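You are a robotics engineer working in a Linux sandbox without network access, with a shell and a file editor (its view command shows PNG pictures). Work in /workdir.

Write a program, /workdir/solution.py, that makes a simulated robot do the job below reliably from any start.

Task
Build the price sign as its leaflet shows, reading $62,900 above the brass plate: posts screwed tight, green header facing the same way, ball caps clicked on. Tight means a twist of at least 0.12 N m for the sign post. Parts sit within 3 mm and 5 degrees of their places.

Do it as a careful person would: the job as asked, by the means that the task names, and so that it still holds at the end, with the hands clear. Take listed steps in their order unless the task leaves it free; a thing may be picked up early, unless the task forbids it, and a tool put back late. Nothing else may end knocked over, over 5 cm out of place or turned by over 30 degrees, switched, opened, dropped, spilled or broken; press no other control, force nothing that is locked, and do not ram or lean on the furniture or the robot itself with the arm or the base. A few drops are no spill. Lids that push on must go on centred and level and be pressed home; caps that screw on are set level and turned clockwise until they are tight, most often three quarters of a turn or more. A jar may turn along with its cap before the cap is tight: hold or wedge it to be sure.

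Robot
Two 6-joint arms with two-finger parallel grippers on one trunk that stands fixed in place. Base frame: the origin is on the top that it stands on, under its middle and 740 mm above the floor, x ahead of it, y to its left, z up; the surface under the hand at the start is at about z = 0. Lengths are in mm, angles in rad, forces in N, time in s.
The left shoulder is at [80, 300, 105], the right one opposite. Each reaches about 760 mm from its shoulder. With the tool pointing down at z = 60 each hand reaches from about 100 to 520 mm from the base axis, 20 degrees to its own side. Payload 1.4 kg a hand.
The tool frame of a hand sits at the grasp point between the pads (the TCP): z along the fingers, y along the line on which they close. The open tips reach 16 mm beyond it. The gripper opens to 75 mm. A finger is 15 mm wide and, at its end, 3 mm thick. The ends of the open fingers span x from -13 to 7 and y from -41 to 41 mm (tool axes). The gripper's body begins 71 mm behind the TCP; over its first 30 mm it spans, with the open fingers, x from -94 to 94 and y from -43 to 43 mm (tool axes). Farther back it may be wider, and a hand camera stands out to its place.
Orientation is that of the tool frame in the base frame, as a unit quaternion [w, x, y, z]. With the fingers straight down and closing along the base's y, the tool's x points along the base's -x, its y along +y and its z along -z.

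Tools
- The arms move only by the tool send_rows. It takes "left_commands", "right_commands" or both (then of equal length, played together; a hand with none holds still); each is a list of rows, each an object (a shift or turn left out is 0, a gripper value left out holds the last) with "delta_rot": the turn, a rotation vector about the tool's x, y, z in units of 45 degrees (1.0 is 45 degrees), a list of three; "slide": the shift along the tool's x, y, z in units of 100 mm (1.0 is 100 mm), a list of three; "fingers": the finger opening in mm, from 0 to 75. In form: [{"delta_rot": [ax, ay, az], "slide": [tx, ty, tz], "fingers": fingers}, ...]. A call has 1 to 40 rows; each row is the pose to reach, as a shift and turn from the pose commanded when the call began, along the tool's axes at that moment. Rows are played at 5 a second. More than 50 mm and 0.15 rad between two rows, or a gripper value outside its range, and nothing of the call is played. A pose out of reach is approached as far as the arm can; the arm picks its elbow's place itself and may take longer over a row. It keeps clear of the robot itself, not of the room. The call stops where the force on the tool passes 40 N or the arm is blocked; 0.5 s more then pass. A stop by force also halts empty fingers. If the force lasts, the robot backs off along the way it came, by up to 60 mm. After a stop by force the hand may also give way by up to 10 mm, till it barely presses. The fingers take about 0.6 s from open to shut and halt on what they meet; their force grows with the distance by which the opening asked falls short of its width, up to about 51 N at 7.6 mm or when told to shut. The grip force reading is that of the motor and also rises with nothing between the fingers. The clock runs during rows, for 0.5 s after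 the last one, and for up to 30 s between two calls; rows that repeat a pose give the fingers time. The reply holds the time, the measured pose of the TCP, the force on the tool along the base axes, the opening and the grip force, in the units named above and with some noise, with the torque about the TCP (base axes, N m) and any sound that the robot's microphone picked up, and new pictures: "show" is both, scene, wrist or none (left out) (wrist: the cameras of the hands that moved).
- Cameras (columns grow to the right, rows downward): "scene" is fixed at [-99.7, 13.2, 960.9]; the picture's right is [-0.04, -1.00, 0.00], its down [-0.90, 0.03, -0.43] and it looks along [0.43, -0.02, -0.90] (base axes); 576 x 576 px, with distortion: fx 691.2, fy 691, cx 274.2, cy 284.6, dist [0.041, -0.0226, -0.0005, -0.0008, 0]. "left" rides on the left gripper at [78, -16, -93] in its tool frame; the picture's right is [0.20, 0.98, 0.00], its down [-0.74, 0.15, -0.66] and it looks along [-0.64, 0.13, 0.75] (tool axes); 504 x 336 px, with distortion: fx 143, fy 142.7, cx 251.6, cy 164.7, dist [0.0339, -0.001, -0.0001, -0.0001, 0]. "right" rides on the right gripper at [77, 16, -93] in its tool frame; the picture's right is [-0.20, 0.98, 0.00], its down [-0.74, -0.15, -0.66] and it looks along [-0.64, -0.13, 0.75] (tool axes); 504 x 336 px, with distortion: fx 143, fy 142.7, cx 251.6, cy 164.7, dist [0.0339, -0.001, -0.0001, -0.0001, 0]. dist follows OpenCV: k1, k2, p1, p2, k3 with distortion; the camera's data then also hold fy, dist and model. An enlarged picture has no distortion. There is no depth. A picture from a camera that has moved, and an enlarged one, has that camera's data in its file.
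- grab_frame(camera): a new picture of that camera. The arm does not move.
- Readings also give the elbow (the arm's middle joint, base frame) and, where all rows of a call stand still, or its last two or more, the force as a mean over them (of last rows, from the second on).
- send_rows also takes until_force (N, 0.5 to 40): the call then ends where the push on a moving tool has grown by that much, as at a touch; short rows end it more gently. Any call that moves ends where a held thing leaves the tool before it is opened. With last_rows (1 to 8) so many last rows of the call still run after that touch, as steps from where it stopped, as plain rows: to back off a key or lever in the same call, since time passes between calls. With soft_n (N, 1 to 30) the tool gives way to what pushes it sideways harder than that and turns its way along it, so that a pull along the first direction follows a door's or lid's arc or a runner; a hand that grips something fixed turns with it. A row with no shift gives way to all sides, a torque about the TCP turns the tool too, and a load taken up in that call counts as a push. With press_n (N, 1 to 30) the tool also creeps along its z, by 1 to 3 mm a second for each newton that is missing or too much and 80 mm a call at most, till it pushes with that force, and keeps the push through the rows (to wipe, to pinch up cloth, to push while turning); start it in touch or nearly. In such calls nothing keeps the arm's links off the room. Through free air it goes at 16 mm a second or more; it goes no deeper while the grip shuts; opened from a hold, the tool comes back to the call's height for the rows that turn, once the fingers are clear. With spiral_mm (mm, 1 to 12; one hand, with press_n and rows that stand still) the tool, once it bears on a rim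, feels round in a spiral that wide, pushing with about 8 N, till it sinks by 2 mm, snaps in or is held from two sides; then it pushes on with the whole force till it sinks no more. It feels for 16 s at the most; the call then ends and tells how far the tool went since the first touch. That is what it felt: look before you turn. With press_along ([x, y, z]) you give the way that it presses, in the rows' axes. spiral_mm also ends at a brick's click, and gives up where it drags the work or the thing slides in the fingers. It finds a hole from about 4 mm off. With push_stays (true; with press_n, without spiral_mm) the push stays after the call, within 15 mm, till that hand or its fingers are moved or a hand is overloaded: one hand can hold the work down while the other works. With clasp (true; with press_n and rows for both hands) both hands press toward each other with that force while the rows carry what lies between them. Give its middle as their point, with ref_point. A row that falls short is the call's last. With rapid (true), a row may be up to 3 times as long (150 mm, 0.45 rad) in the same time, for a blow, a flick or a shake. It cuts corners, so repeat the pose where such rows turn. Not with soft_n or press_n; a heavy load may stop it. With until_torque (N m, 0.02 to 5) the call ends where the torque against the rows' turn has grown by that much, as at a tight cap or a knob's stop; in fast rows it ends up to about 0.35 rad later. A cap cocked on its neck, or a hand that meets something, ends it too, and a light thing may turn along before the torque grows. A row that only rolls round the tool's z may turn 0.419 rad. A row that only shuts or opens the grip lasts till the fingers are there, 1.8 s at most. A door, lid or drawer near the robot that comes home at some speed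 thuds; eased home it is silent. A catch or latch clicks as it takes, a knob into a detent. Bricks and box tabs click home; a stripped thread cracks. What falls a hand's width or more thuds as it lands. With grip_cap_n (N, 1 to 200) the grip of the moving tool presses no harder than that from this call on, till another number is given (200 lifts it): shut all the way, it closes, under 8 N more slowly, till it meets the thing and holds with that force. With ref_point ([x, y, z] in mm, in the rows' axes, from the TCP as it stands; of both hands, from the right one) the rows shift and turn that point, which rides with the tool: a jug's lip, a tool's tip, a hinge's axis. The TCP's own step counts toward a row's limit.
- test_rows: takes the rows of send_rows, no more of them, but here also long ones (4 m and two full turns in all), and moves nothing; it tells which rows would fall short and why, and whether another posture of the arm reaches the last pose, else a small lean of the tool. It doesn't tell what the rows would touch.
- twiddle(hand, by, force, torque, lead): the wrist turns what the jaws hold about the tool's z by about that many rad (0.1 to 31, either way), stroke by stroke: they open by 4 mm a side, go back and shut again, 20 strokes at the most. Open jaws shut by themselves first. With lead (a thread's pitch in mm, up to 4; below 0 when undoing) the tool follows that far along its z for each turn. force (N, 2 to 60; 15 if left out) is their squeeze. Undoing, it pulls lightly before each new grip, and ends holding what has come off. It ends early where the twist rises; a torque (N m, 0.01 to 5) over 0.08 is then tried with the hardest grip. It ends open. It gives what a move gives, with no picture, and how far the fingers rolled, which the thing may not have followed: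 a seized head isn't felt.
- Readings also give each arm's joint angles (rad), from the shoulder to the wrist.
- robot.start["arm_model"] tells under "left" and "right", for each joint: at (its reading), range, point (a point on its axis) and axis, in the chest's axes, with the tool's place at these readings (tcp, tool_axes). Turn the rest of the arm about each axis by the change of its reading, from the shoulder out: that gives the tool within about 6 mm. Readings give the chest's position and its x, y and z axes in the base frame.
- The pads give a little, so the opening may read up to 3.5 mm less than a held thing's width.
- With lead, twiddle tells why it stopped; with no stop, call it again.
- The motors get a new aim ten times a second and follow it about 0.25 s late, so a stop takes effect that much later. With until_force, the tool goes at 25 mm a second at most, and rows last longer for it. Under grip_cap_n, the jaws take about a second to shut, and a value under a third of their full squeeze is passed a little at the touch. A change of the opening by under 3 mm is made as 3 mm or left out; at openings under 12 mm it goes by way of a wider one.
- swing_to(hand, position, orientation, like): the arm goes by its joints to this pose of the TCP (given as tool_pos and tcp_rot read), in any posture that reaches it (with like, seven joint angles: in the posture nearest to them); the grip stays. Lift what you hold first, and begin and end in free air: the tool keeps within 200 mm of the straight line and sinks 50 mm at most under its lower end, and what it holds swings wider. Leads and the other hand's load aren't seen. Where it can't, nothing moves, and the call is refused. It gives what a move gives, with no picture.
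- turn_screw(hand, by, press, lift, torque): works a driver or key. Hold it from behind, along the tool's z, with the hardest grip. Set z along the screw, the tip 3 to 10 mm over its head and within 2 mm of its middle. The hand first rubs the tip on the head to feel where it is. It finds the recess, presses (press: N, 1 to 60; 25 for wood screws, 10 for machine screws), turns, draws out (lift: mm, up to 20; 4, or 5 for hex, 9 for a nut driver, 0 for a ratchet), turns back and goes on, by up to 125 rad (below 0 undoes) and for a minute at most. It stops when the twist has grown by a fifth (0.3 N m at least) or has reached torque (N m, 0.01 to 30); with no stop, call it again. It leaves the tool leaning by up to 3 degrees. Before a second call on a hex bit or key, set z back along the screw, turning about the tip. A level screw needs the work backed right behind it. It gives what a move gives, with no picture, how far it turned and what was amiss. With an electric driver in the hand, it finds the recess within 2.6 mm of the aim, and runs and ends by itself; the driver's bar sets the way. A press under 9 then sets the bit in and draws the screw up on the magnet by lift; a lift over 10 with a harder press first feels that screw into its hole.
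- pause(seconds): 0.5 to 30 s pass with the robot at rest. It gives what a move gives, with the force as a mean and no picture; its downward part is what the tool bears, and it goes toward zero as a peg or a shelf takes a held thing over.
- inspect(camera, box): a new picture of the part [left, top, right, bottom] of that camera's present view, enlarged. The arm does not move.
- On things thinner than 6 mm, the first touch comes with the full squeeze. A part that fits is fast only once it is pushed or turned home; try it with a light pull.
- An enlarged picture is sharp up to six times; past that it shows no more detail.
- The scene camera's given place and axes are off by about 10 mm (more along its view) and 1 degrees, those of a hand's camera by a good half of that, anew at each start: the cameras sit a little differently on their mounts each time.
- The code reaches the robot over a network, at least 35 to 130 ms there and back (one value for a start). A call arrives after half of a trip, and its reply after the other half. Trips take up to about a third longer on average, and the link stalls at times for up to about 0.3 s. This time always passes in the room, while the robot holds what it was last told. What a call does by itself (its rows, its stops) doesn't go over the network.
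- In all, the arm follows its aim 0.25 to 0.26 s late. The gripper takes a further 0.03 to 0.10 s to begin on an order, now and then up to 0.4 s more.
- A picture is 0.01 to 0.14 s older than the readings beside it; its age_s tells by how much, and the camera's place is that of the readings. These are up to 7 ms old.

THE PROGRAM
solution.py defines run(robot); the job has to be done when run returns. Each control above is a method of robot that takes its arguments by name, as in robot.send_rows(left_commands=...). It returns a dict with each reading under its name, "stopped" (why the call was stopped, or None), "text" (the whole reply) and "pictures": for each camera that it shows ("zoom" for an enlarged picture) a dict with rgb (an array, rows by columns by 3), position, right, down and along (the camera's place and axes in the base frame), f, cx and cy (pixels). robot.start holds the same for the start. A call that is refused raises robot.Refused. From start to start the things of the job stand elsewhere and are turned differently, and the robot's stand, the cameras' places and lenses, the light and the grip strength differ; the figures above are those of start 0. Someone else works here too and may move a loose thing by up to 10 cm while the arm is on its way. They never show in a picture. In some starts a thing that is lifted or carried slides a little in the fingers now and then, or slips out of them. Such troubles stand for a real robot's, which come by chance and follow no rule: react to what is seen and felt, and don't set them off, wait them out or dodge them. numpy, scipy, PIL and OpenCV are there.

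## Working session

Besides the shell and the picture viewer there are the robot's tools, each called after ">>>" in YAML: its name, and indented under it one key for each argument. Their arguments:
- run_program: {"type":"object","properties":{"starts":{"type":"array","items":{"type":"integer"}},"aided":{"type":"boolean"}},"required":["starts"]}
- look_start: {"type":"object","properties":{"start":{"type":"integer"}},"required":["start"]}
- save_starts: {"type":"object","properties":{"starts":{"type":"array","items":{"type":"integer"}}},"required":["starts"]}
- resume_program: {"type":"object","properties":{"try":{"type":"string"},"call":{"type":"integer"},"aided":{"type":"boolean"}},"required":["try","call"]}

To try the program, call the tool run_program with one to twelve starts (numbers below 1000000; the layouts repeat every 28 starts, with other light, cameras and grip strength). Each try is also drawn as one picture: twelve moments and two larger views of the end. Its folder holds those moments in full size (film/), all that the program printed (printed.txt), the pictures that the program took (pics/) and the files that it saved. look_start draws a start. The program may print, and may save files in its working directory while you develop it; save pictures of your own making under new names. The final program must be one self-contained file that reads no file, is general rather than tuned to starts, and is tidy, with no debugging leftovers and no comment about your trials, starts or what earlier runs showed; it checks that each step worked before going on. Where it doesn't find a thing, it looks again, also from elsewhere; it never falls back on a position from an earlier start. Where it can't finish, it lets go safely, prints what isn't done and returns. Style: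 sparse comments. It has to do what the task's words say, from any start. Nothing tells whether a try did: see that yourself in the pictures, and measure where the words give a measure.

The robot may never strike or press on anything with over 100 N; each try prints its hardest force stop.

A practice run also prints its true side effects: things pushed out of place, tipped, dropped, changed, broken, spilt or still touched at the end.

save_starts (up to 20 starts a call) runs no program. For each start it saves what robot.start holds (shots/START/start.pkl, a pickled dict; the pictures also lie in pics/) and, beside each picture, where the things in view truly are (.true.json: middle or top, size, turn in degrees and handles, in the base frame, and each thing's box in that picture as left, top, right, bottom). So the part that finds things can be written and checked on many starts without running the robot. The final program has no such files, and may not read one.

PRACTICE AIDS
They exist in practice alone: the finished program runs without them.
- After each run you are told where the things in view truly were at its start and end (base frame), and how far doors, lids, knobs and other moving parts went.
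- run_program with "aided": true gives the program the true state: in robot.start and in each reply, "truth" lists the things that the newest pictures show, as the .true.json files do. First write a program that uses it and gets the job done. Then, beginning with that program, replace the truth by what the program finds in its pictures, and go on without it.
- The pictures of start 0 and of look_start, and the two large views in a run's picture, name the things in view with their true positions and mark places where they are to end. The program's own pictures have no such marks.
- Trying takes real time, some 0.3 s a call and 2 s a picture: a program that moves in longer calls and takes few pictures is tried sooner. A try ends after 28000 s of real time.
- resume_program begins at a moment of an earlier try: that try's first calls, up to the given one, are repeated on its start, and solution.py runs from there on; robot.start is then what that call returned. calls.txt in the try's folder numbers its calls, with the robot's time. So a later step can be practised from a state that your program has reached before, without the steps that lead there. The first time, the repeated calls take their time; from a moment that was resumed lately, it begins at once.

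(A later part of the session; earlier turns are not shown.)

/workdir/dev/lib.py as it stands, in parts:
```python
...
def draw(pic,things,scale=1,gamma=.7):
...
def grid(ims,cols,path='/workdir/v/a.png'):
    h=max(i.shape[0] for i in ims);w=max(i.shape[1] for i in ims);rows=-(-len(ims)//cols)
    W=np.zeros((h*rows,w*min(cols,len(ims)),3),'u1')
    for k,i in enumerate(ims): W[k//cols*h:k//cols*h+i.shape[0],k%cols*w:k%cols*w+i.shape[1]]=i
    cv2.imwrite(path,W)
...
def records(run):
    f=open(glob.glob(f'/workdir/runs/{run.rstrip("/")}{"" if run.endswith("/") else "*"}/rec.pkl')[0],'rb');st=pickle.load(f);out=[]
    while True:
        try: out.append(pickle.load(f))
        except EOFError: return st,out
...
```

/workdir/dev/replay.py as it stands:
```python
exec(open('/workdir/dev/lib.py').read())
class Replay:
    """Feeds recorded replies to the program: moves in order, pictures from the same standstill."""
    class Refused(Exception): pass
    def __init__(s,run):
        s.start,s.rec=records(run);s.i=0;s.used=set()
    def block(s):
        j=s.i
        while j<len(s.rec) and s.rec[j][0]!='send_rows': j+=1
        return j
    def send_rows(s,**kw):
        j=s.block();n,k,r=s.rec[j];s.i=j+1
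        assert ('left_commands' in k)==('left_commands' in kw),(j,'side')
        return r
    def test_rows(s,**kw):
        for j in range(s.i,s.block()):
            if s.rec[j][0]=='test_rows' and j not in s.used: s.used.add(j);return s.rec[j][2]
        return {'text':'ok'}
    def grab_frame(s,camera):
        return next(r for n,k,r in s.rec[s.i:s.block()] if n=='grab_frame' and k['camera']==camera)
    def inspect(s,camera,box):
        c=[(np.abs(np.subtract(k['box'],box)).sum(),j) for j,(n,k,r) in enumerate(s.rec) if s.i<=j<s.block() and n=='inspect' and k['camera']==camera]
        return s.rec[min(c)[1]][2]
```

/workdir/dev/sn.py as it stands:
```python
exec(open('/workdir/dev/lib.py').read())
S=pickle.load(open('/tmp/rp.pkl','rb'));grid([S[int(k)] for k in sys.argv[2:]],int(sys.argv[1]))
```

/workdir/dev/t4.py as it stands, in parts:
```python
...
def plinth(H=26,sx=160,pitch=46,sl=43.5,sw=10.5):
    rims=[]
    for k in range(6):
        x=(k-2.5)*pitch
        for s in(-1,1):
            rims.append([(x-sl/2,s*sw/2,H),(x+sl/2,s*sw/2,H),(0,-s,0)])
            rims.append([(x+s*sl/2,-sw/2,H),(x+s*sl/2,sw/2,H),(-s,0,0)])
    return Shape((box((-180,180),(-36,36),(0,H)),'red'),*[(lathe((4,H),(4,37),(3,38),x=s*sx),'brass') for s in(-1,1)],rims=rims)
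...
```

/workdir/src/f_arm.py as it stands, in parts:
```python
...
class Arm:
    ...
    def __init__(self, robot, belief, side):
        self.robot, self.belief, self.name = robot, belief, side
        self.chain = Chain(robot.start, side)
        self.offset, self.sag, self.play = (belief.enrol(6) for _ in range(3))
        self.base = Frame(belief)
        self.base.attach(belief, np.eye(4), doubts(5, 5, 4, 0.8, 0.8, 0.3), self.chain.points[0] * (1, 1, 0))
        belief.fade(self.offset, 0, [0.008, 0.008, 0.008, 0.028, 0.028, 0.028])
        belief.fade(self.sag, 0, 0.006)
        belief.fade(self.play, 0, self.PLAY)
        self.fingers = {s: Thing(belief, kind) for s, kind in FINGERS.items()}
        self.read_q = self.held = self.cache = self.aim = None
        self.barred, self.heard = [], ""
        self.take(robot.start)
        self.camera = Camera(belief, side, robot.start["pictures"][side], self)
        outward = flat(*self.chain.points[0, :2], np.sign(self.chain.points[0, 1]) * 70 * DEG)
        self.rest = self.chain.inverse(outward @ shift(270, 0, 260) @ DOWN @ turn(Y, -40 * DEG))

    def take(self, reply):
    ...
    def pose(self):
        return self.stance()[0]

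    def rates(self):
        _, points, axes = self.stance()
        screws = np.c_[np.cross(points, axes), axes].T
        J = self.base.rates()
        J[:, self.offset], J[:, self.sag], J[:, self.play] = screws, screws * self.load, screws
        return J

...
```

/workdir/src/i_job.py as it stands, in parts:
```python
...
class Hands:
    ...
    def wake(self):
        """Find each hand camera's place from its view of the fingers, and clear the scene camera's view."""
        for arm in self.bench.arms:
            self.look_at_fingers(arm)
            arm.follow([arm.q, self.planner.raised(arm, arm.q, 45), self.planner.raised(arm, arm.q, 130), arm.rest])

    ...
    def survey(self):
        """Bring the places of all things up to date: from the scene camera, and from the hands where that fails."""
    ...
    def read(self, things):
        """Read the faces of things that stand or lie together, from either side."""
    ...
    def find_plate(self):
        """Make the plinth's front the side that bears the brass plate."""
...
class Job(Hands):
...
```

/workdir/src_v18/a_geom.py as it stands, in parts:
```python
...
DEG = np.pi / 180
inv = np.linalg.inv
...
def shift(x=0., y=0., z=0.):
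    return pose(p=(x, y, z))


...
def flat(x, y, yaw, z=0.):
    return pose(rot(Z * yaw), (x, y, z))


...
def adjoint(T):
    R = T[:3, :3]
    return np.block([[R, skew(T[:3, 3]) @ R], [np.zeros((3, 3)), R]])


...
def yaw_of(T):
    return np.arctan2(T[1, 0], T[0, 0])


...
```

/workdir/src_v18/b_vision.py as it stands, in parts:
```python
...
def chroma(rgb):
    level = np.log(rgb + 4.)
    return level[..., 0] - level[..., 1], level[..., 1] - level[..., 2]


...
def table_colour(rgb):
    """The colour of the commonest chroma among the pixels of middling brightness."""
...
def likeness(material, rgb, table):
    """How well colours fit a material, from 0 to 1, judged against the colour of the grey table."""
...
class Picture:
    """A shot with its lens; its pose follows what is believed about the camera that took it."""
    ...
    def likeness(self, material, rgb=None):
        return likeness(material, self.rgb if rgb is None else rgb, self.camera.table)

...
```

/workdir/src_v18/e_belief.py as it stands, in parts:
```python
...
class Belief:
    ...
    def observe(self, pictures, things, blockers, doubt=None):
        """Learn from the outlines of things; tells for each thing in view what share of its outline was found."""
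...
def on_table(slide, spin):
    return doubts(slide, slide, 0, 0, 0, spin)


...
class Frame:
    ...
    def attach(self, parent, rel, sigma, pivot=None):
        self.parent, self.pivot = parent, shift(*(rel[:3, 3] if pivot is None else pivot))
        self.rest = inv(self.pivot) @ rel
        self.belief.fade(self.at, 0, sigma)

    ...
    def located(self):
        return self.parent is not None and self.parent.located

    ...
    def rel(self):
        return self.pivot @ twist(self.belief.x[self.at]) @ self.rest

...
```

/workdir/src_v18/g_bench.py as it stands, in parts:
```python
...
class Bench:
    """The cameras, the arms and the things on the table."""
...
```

View /workdir/v/a.png

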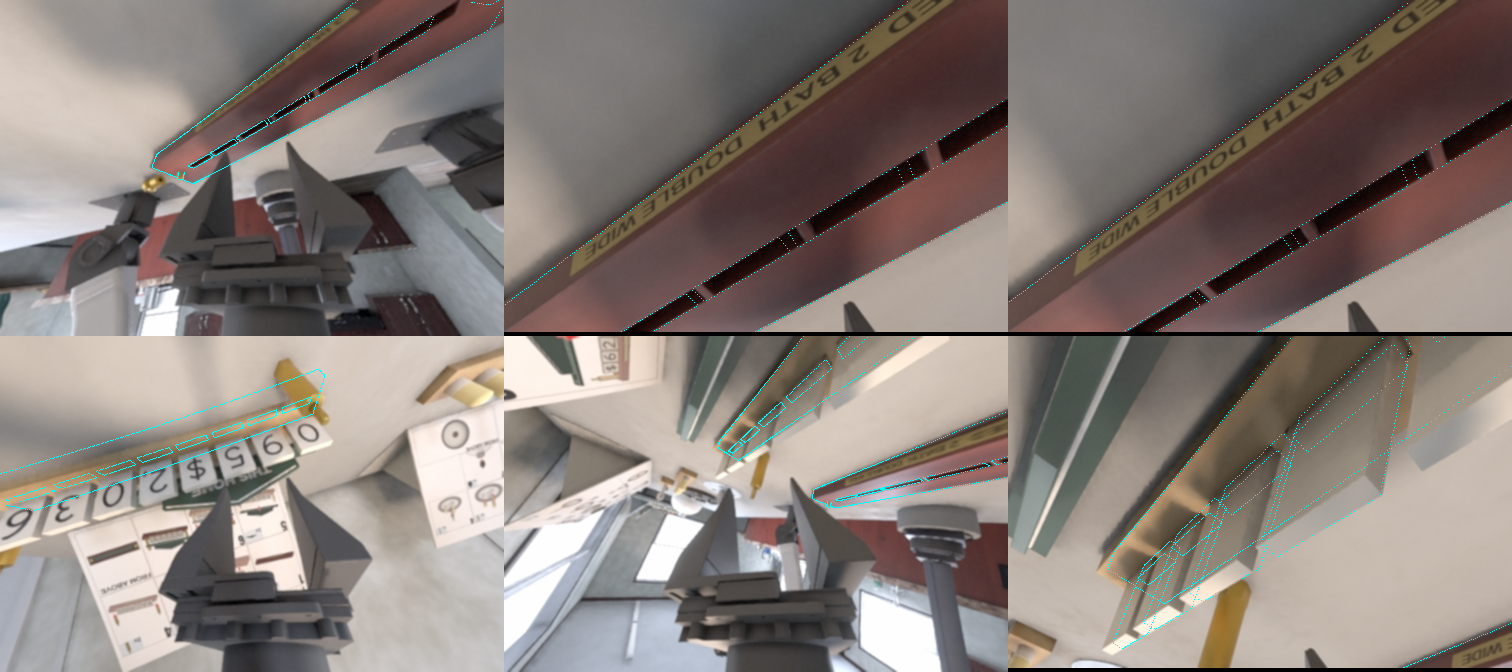

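```bash
cd /workdir && cat > /tmp/a.py <<'EOF'
exec(open('/workdir/dev/replay.py').read())
R=Replay('018_start40');J=Job(R);b=J.bench
SN=[]
def snap(pics,things,b):
    for p in pics: SN.append(draw(p,things,2))
    if b.rack.located:
        S=lambda t:np.sqrt(np.diag(t.rates()@b.belief.P@t.rates().T))
        H=adjoint(inv(b.rack.pose))@(b.rack.rates()-b.plinth.rates())
        print(len(SN)-1,b.plinth.pose[:2,3],b.rack.pose[:2,3],round(yaw_of(b.plinth.pose)/DEG,1),round(yaw_of(b.rack.pose)/DEG,1),'rel',(b.rack.pose-b.plinth.pose)[:2,3],np.sqrt(np.diag(H@b.belief.P@H.T))[:2],b.belief.x[b.scene.at])
J.wake();J.survey();J.find_plate()
pickle.dump(SN,open('/tmp/rp.pkl','wb'))
EOF
python3 /tmp/a.py; python3 dev/sn.py 1 3
```

```text
3 [178.68  -0.51] [379.48  22.97] -70.2 -88.3 rel [200.8   23.47] [0.58 0.41] [ 0.88  0.23 -1.69 -0.01  0.02  0.  ]
4 [185.16  -3.91] [386.31  19.51] -70.1 -88.2 rel [201.15  23.42] [0.55 0.36] [-0.38  0.91 -2.16 -0.01  0.01  0.  ]
5 [184.85  -3.22] [385.99  20.04] -70.2 -88.3 rel [201.14  23.26] [0.53 0.36] [-0.29  0.78 -2.22 -0.01  0.01  0.  ]
6 [184.85  -3.4 ] [386.    19.81] -70.2 -88.3 rel [201.15  23.21] [0.52 0.36] [-0.3   0.85 -2.18 -0.01  0.01 -0.  ]
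7 [184.84  -3.34] [385.99  19.86] -70.2 -88.3 rel [201.15  23.2 ] [0.52 0.36] [-0.29  0.82 -2.18 -0.01  0.01 -0.  ]
8 [184.89  -3.52] [386.05  19.6 ] -70.2 -88.3 rel [201.16  23.12] [0.52 0.36] [-0.28  0.93 -2.18 -0.01  0.01 -0.  ]
9 [184.89  -3.52] [386.05  19.6 ] -70.2 -88.3 rel [201.16  23.12] [0.52 0.36] [-0.28  0.93 -2.18 -0.01  0.01 -0.  ]
10 [191.18  -4.99] [392.4   17.75] 109.7 -88.4 rel [201.21  22.74] [0.52 0.36] [ 5.76 -0.3  -2.2  -0.01  0.01 -0.  ]
11 [193.67  -3.91] [394.9   18.72] 109.6 -88.4 rel [201.23  22.64] [0.52 0.36] [ 8.17  0.76 -2.21 -0.01  0.01 -0.  ]
12 [193.18  -3.92] [393.97  17.98] 109.5 -88.4 rel [200.8  21.9] [1.61 0.76] [ 7.27 -0.01 -2.2  -0.01  0.01 -0.  ]
```

View /workdir/v/a.png

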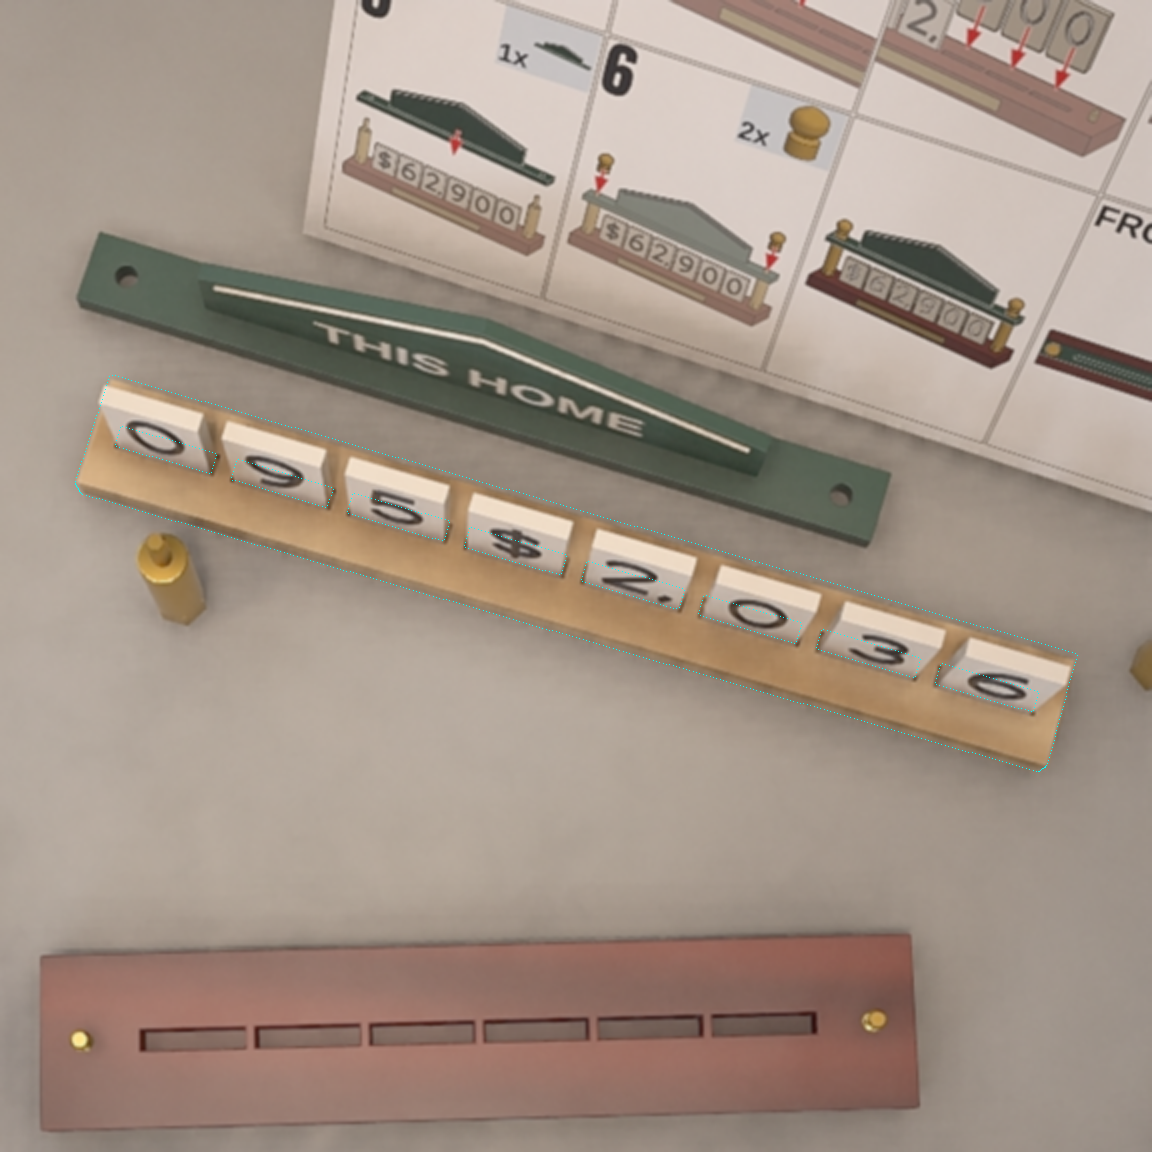

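```bash
cd /workdir && cat > /tmp/a.py <<'EOF'
exec(open('/workdir/dev/replay.py').read())
R=Replay('018_start40');J=Job(R);b=J.bench
SN=[];a=b.arms[1]
def snap(pics,things,b):
    for p in pics: SN.append(draw(p,things,1))
    if pics[0].camera.name=='right':
        x=b.belief.x;sd=np.sqrt(np.diag(b.belief.P))
        print(len(SN)-1,b.plinth.pose[:2,3] if b.plinth.located else '','off',(x[a.offset]*1e3).round(),'base',(x[a.base.at]*np.repeat([1,1e3],3)).round(1),'cam',(x[a.camera.at]*np.repeat([1,1e3],3)).round(1),'sd',(sd[a.offset]*1e3).round(),a.read_q,a.angles)
def log(*a):
    if 'saw' in a[0]: print(*a)
J.wake();J.survey()
if len(sys.argv)>1:
    b.plinth.attach(b.belief,flat(203,-14,-70*DEG),on_table(.5,.3));b.rack.attach(b.belief,flat(402.2,8,-88.4*DEG),on_table(.5,.3))
J.find_plate()
J.read([tile for tile in b.tiles if tile.rel[0, 3] < 0])
pickle.dump(SN,open('/tmp/rp.pkl','wb'))
EOF
python3 /tmp/a.py 2>&1 | cut -c1-250| grep -v "post\|cap\|header" | head -14; python3 /tmp/a.py 1 2>&1 | cut -c1-250| grep -v "post\|cap\|header" | head -16
```

```text
  saw {'finger': 0.87}
  saw {'finger': 0.92}
1  off [0. 0. 0. 0. 0. 0.] base [0. 0. 0. 0. 0. 0.] cam [ 2.3 -3.6 -0.8  6.6 -4.5  2. ] sd [ 8.  8.  8. 28. 28. 28.] [0.01 0.43 1.27 1.43 1.57 0.01] [0.01 0.43 1.27 1.44 1.57 0.01]
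  saw {'plinth': 0.92}
  saw {'rack': 0.48}
  saw {'plinth': 0.71}
10 [191.18  -4.99] off [ 2. -1. -1.  1.  4. -3.] base [-2.2  0.5  0.8  2.1 -6.9  1. ] cam [ 2.3 -3.6 -0.9  6.5 -3.6  1.8] sd [ 8.  8.  8. 12. 16. 16.] [ 1.14  0.38  1.5   1.42  1.35 -1.96] [ 1.14  0.38  1.51  1.42  1.35 -1.96]
  saw {'plinth': 0.6}
11 [193.67  -3.91] off [ 3. -2. -1. -7. 16. -3.] base [ -3.1   0.1   0.5   2.5 -11.7   1.2] cam [ 2.2 -3.6 -1.   6.7 -2.5  2.1] sd [ 8.  8.  8. 11. 14. 16.] [ 1.14  0.38  1.5   1.42  1.35 -1.96] [ 1.14  0.38  1.51  1.42  1.35 -1.96]
  saw {'plinth': 0.63}
12 [193.18  -3.92] off [ 3. -1. -1. -4. 10. -3.] base [-2.7  0.4  0.5  1.4 -9.6  1.2] cam [ 2.2 -3.6 -0.9  6.6 -2.8  2. ] sd [ 8.  8.  8. 12. 15. 16.] [ 1.14  0.38  1.5   1.42  1.35 -1.96] [ 1.14  0.38  1.51  1.42  1.35 -1.96]
  saw {'rack': 0.01}
13 [193.67  -3.91] off [ 3. -2. -1. -7. 16. -3.] base [ -3.1   0.1   0.5   2.5 -11.7   1.2] cam [ 2.2 -3.6 -1.   6.7 -2.5  2.1] sd [ 8.  8.  8. 11. 14. 16.] [0.9  0.54 1.15 0.95 1.72 0.81] [0.9  0.55 1.14 0.96 1.72 0.81]
  saw {'tile': 0.39, 'rack': 0.0}
  saw {'finger': 0.87}
  saw {'finger': 0.92}
1  off [0. 0. 0. 0. 0. 0.] base [0. 0. 0. 0. 0. 0.] cam [ 2.3 -3.6 -0.8  6.6 -4.5  2. ] sd [ 8.  8.  8. 28. 28. 28.] [0.01 0.43 1.27 1.43 1.57 0.01] [0.01 0.43 1.27 1.44 1.57 0.01]
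  saw {'plinth': 0.92}
  saw {'rack': 0.48}
  saw {'plinth': 0.8}
10 [203.   -14.02] off [  3.  -0.  -1.   5.  27. -22.] base [ 0.5  2.1  1.5 -2.8 -5.7  1.1] cam [ 2.3 -4.  -1.   4.7 -3.7 -0.5] sd [ 7.  8.  8. 11. 13. 12.] [ 1.14  0.38  1.5   1.42  1.35 -1.96] [ 1.14  0.38  1.51  1.42  1.35 -1.96]
  saw {'plinth': 0.7}
11 [203.   -14.02] off [  3.  -1.  -1.   3.  27. -19.] base [ 0.   1.8  1.2 -2.4 -6.5  1.2] cam [ 2.3 -4.  -1.   5.  -3.5 -0.2] sd [ 7.  7.  8. 11. 12. 12.] [ 1.14  0.38  1.5   1.42  1.35 -1.96] [ 1.14  0.38  1.51  1.42  1.35 -1.96]
  saw {'rack': 0.01}
12 [203.   -14.02] off [  3.  -1.  -1.   3.  27. -19.] base [ 0.   1.8  1.2 -2.4 -6.5  1.2] cam [ 2.3 -4.  -1.   5.  -3.5 -0.2] sd [ 7.  7.  8. 11. 12. 12.] [0.9  0.54 1.15 0.95 1.72 0.81] [0.9  0.55 1.14 0.96 1.72 0.81]
  saw {'tile': 0.81, 'rack': 0.05}
  saw {'tile': 0.83}
13 [202.9  -14.13] off [  1.  -1.  -2.  10.  34. -26.] base [-2.5  4.1  1.2  2.7  1.9  0.3] cam [ 2.  -3.  -1.3  9.7  0.6  4.6] sd [ 6.  7.  7. 10. 11.  7.] [0.9  0.54 1.15 0.95 1.72 0.81] [0.9  0.55 1.14 0.96 1.72 0.81]
  saw {'finger': 0.99}
14 [202.9  -14.12] off [  1.  -1.  -2.  10.  34. -27.] base [-2.5  4.1  1.2  2.7  1.9  0.3] cam [ 1.9 -2.9 -1.3  9.6  0.9  5.8] sd [ 6.  7.  7.  9. 10.  6.] [0.9  0.54 1.15 0.95 1.72 0.81] [0.9  0.55 1.14 0.96 1.72 0.81]
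```

```bash
cd /workdir && cat > /tmp/b.py <<'EOF'
exec(open('/workdir/dev/lib.py').read())
s,R=records('018_start40')
class Rb: start=s
b=Bench(Rb);cam=b.arms[1].camera
print(cam.table,chroma(cam.table),b.scene.table)
ims=[]
for shot in (s['pictures']['right'],R[15][2]['pictures']['right'],R[21][2]['pictures']['right']):
    p=Picture(shot,cam);print(table_colour(shot['rgb']),chroma(table_colour(shot['rgb'])))
    ims+=[shot['rgb'][...,::-1],np.dstack([(255*p.likeness(m)).astype('u1') for m in ('wood','brass','red')])]
grid(ims,2)
for x,y in ((200,60),(200,100),(100,135),(100,100),(280,75),(300,120)): print(x,y,p.rgb[y,x],np.subtract(chroma(p.rgb[y,x]),chroma(cam.table)))
EOF
python3 /tmp/b.py
```

```text
[161.89 146.96 135.27] (np.float64(0.09432101249694824), np.float64(0.08056855201721191)) [122.13 110.84 102.91]
[161.89 146.96 135.27] (np.float64(0.09432101249694824), np.float64(0.08056855201721191))
[157.46 147.   140.18] (np.float64(0.06698369979858398), np.float64(0.046227455139160156))
[188.04 172.96 160.94] (np.float64(0.08176231384277344), np.float64(0.07036447525024414))
200 60 [176.72 160.9  148.51] [-0. -0.]
200 100 [151.55 117.29  82.7 ] [0.15 0.26]
100 135 [116.08  85.6   54.19] [0.2  0.35]
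100 100 [104.15  99.74  97.24] [-0.05 -0.06]
280 75 [183.78 140.64  96.01] [0.17 0.29]
300 120 [146.04 137.12 119.46] [-0.03  0.05]
```

View /workdir/v/a.png

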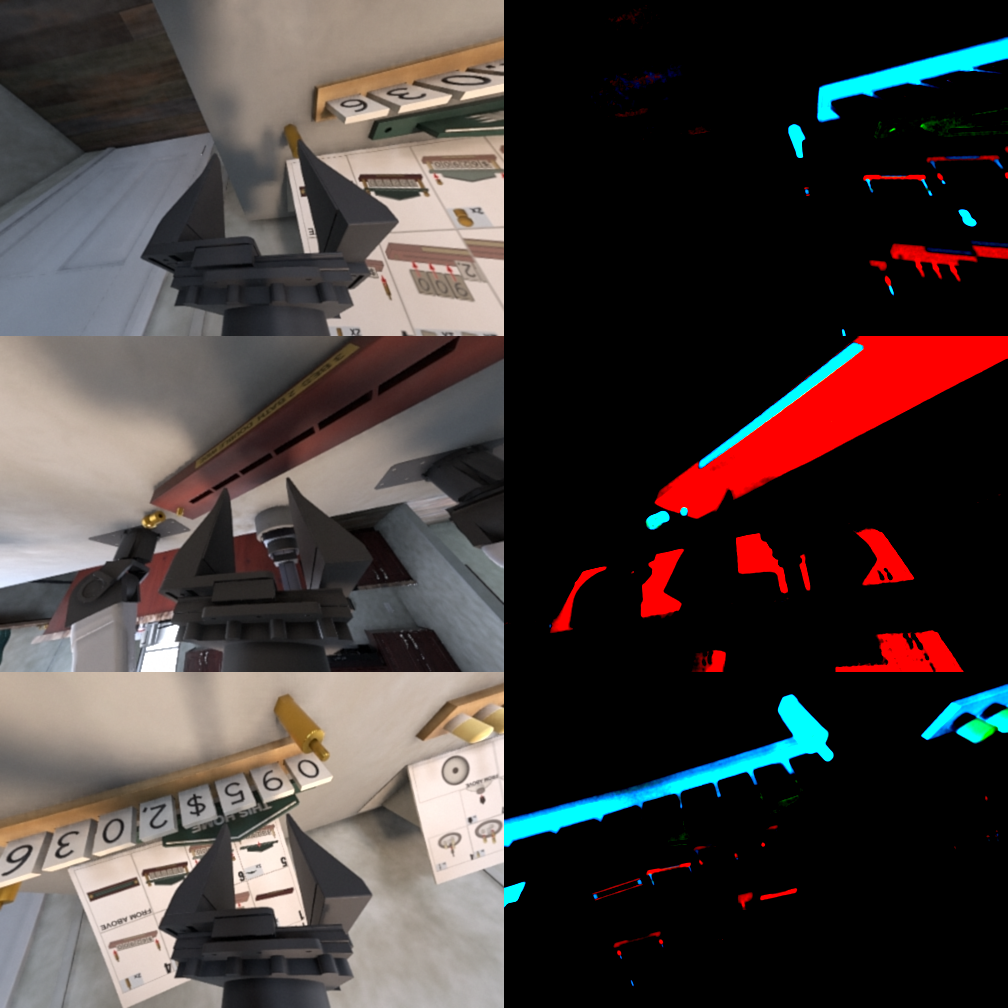

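```bash
cd /workdir && python3 /tmp/a.py 1 >/dev/null 2>&1; python3 - <<'EOF'
exec(open('/workdir/dev/lib.py').read())
S=pickle.load(open('/tmp/rp.pkl','rb'));grid([cv2.resize(S[k],None,fx=1.5,fy=1.5,interpolation=cv2.INTER_CUBIC) for k in (10,11,12,13)],2)
EOF
```

```text
(no output)
```

View /workdir/v/a.png

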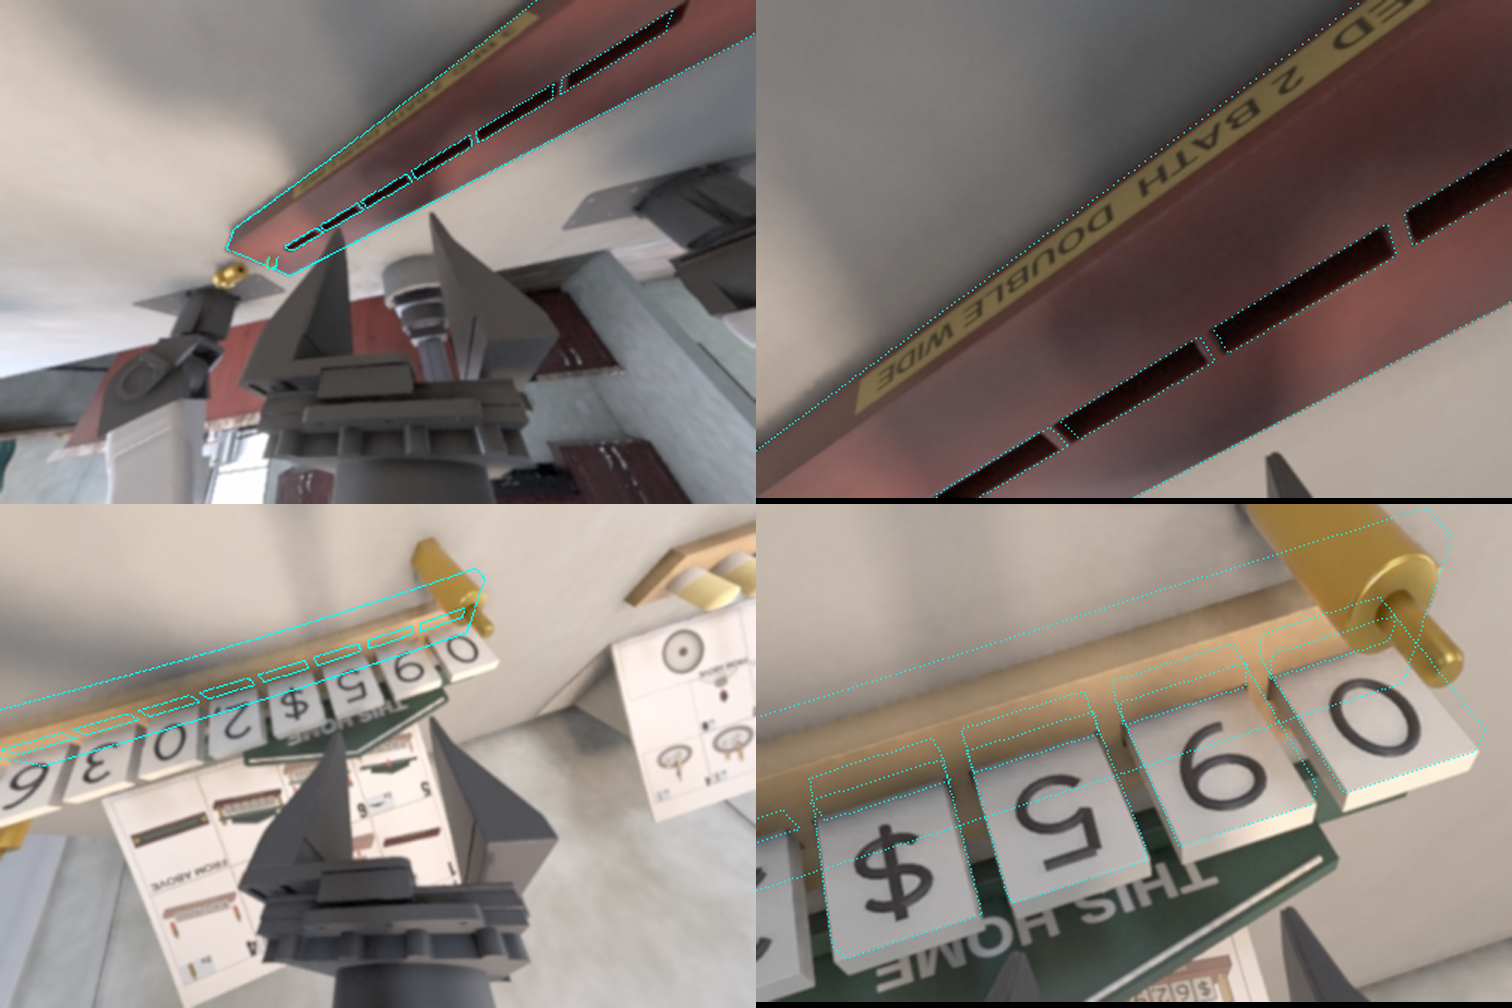

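```bash
cd /workdir && cat > /tmp/b.py <<'EOF'
exec(open('/workdir/dev/lib.py').read())
s,R=records('018_start40')
class Rb: start=s
b=Bench(Rb);a=b.arms[1];cam=a.camera
ims=[]
for i in (21,28):
    r=R[i][2];a.take(r);shot=r['pictures']['right'];p=Picture(shot,cam)
    print(i,shot['age_s'],shot['position'],(a.read@cam.mount)[:3,3],p.pose[:3,3],[(t['name'],t['centre'],t['yaw']) for t in r['truth'] if 'tile' not in t['name'] or 'nine' in t['name']])
    F=lambda t:flat(*t['centre'][:2],t['yaw']*DEG);g=lambda n:[t for t in r['truth']+s['truth'] if t['name']==n]
    b.plinth.attach(b.belief,F(g('sign plinth')[0]),0);b.header.attach(b.belief,F(g('sign header')[0]),0);b.rack.attach(b.belief,F(g('dollar tile')[0])@shift(26),0)
    for t,o in zip(b.posts,g('sign post')[-2:]): t.attach(b.belief,F(o),0)
    ims.append(draw(p,b.located(),1.5))
grid(ims,2)
EOF
python3 /tmp/b.py; grep -i "moved\|side effect\|rack" runs/018_start40/*.txt | grep -v log.txt | head
```

```text
21 0.097 [254.4  83.7 186.5] [254.4  83.7 186.5] [254.4   83.69 186.51] [('sign plinth', [203.0, -14.0, 19.0], 110.0), ('nine tile', [399.0, 138.0, 38.0], -88.0), ('sign header', [470.0, 71.0, 40.0], -89.0), ('sign post', [341.0, 165.0, 47.0], -58.0), ('sign post', [445.0, -243.0, 47.0], -94.0), ('ball cap', [119.0, 217.0, 12.0], -78.0), ('ball cap', [258.0, -319.0, 12.0], 160.0), ('leaflet', [607.0, -43.0, 133.0], -91.0)]
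28 0.088 [461.4 -38.8 163.6] [461.4 -38.8 163.6] [461.41 -38.79 163.57] [('sign plinth', [203.0, -14.0, 19.0], 110.0), ('nine tile', [399.0, 138.0, 38.0], -88.0), ('sign header', [470.0, 71.0, 40.0], -89.0), ('sign post', [341.0, 165.0, 47.0], -58.0), ('sign post', [445.0, -243.0, 47.0], -94.0), ('ball cap', [119.0, 217.0, 12.0], -78.0), ('ball cap', [258.0, -319.0, 12.0], 160.0), ('leaflet', [607.0, -43.0, 133.0], -91.0)]
```

View /workdir/v/a.png

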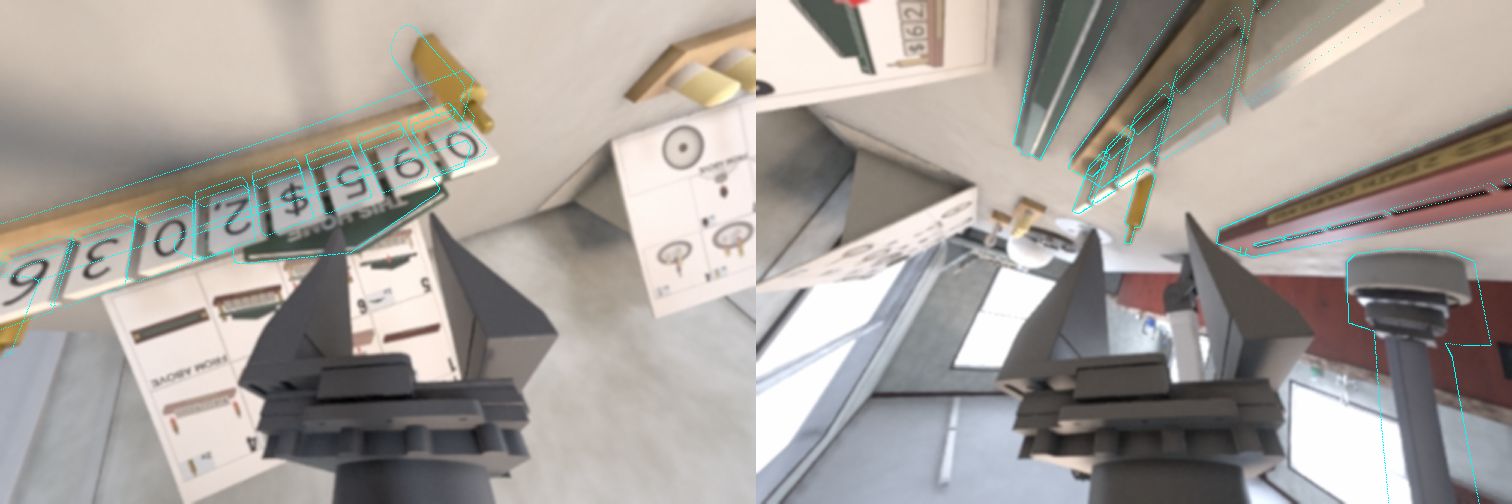

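```bash
cd /workdir && cat > /tmp/b.py <<'EOF'
exec(open('/workdir/dev/lib.py').read())
s,R=records('018_start40')
class Rb: start=s
for order in ((21,28,15),(28,21,15)):
  b=Bench(Rb);a=b.arms[1];cam=a.camera
  ims=[]
  b.observe([Picture(R[2][2]['pictures']['zoom'],cam)],list(a.fingers.values()))
  F=lambda t:flat(*t['centre'][:2],t['yaw']*DEG);g=lambda n:[t for t in R[21][2]['truth'] if t['name']==n]
  b.plinth.attach(b.belief,F(g('sign plinth')[0]),on_table(.3,.3));b.header.attach(b.belief,F(g('sign header')[0]),on_table(.3,.3));b.rack.attach(b.belief,flat(402.2,8,-88.4*DEG),on_table(.3,.3))
  for t,o in zip(b.posts,g('sign post')): t.attach(b.belief,F(o),on_table(.3,.3))
  for i in order:
    r=R[i][2];a.take(r);shot=r['pictures']['right'];p=Picture(shot,cam)
    print(i,{t.name:round(v,2) for t,v in b.observe([p],[b.plinth,b.rack,b.header,*b.posts]).items()})
    x=b.belief.x
    print('off',(x[a.offset]*1e3).round(),'play',(x[a.play]*1e3).round(),'base',(x[a.base.at]*np.repeat([1,1e3],3)).round(1),'cam',(x[a.camera.at]*np.repeat([1,1e3],3)).round(1))
    ims.append(draw(p,b.located(),1.5))
grid(ims,2)
EOF
python3 /tmp/b.py
```

```text
21 {'header': np.float64(0.17), 'rack': np.float64(0.82), 'post': np.float64(0.98)}
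off [ -1.   0.   1.  21.  -4. -17.] play [-0.  0.  0.  0. -0. -0.] base [ 1.  -1.3  0.8  1.8  2.4 -0.3] cam [ 2.2 -3.7 -0.9  6.3 -3.3  1.2]
28 {'rack': np.float64(0.3), 'plinth': np.float64(0.55), 'header': np.float64(0.86), 'post': np.float64(1.0)}
off [ -2.   0.   1.  14.  -2. -25.] play [ 0.  0. -0. -0.  0. -0.] base [-0.2 -0.4 -0.   1.9  4.7 -0.8] cam [ 1.7 -3.  -1.3  9.8  2.3  4.9]
15 {'plinth': np.float64(0.73)}
off [ -2.   0.   1.  21.  -4. -24.] play [-0.  0. -1. -1.  0. -0.] base [ 2.3  2.5 -4.6  4.6  1.3 -1.1] cam [ 1.8 -3.5 -1.5  7.4  2.7  2.9]
28 {'rack': np.float64(0.32), 'plinth': np.float64(0.53), 'header': np.float64(0.89), 'post': np.float64(1.0)}
off [  1.   1.   1.   8.   2. -16.] play [ 0.  0.  0.  0.  0. -0.] base [ 0.3 -0.6  0.  -1.6  0.8  0.4] cam [ 2.4 -3.9 -0.8  5.4 -4.8  0.3]
21 {'rack': np.float64(0.81), 'header': np.float64(0.75), 'post': np.float64(0.92)}
off [ -2.   0.   1.  14.  -4. -24.] play [-0.  0.  0.  0.  0. -0.] base [ 0.4 -0.1 -0.  -0.3  3.1 -0.8] cam [ 1.8 -3.2 -1.2  8.9  1.6  4.1]
15 {'plinth': np.float64(0.73)}
off [ -2.  -0.   1.  20.  -3. -24.] play [-1.  0. -1. -1.  0. -0.] base [ 2.4  2.6 -4.   3.2  0.3 -1. ] cam [ 1.9 -3.3 -1.5  8.   2.   3.3]
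```

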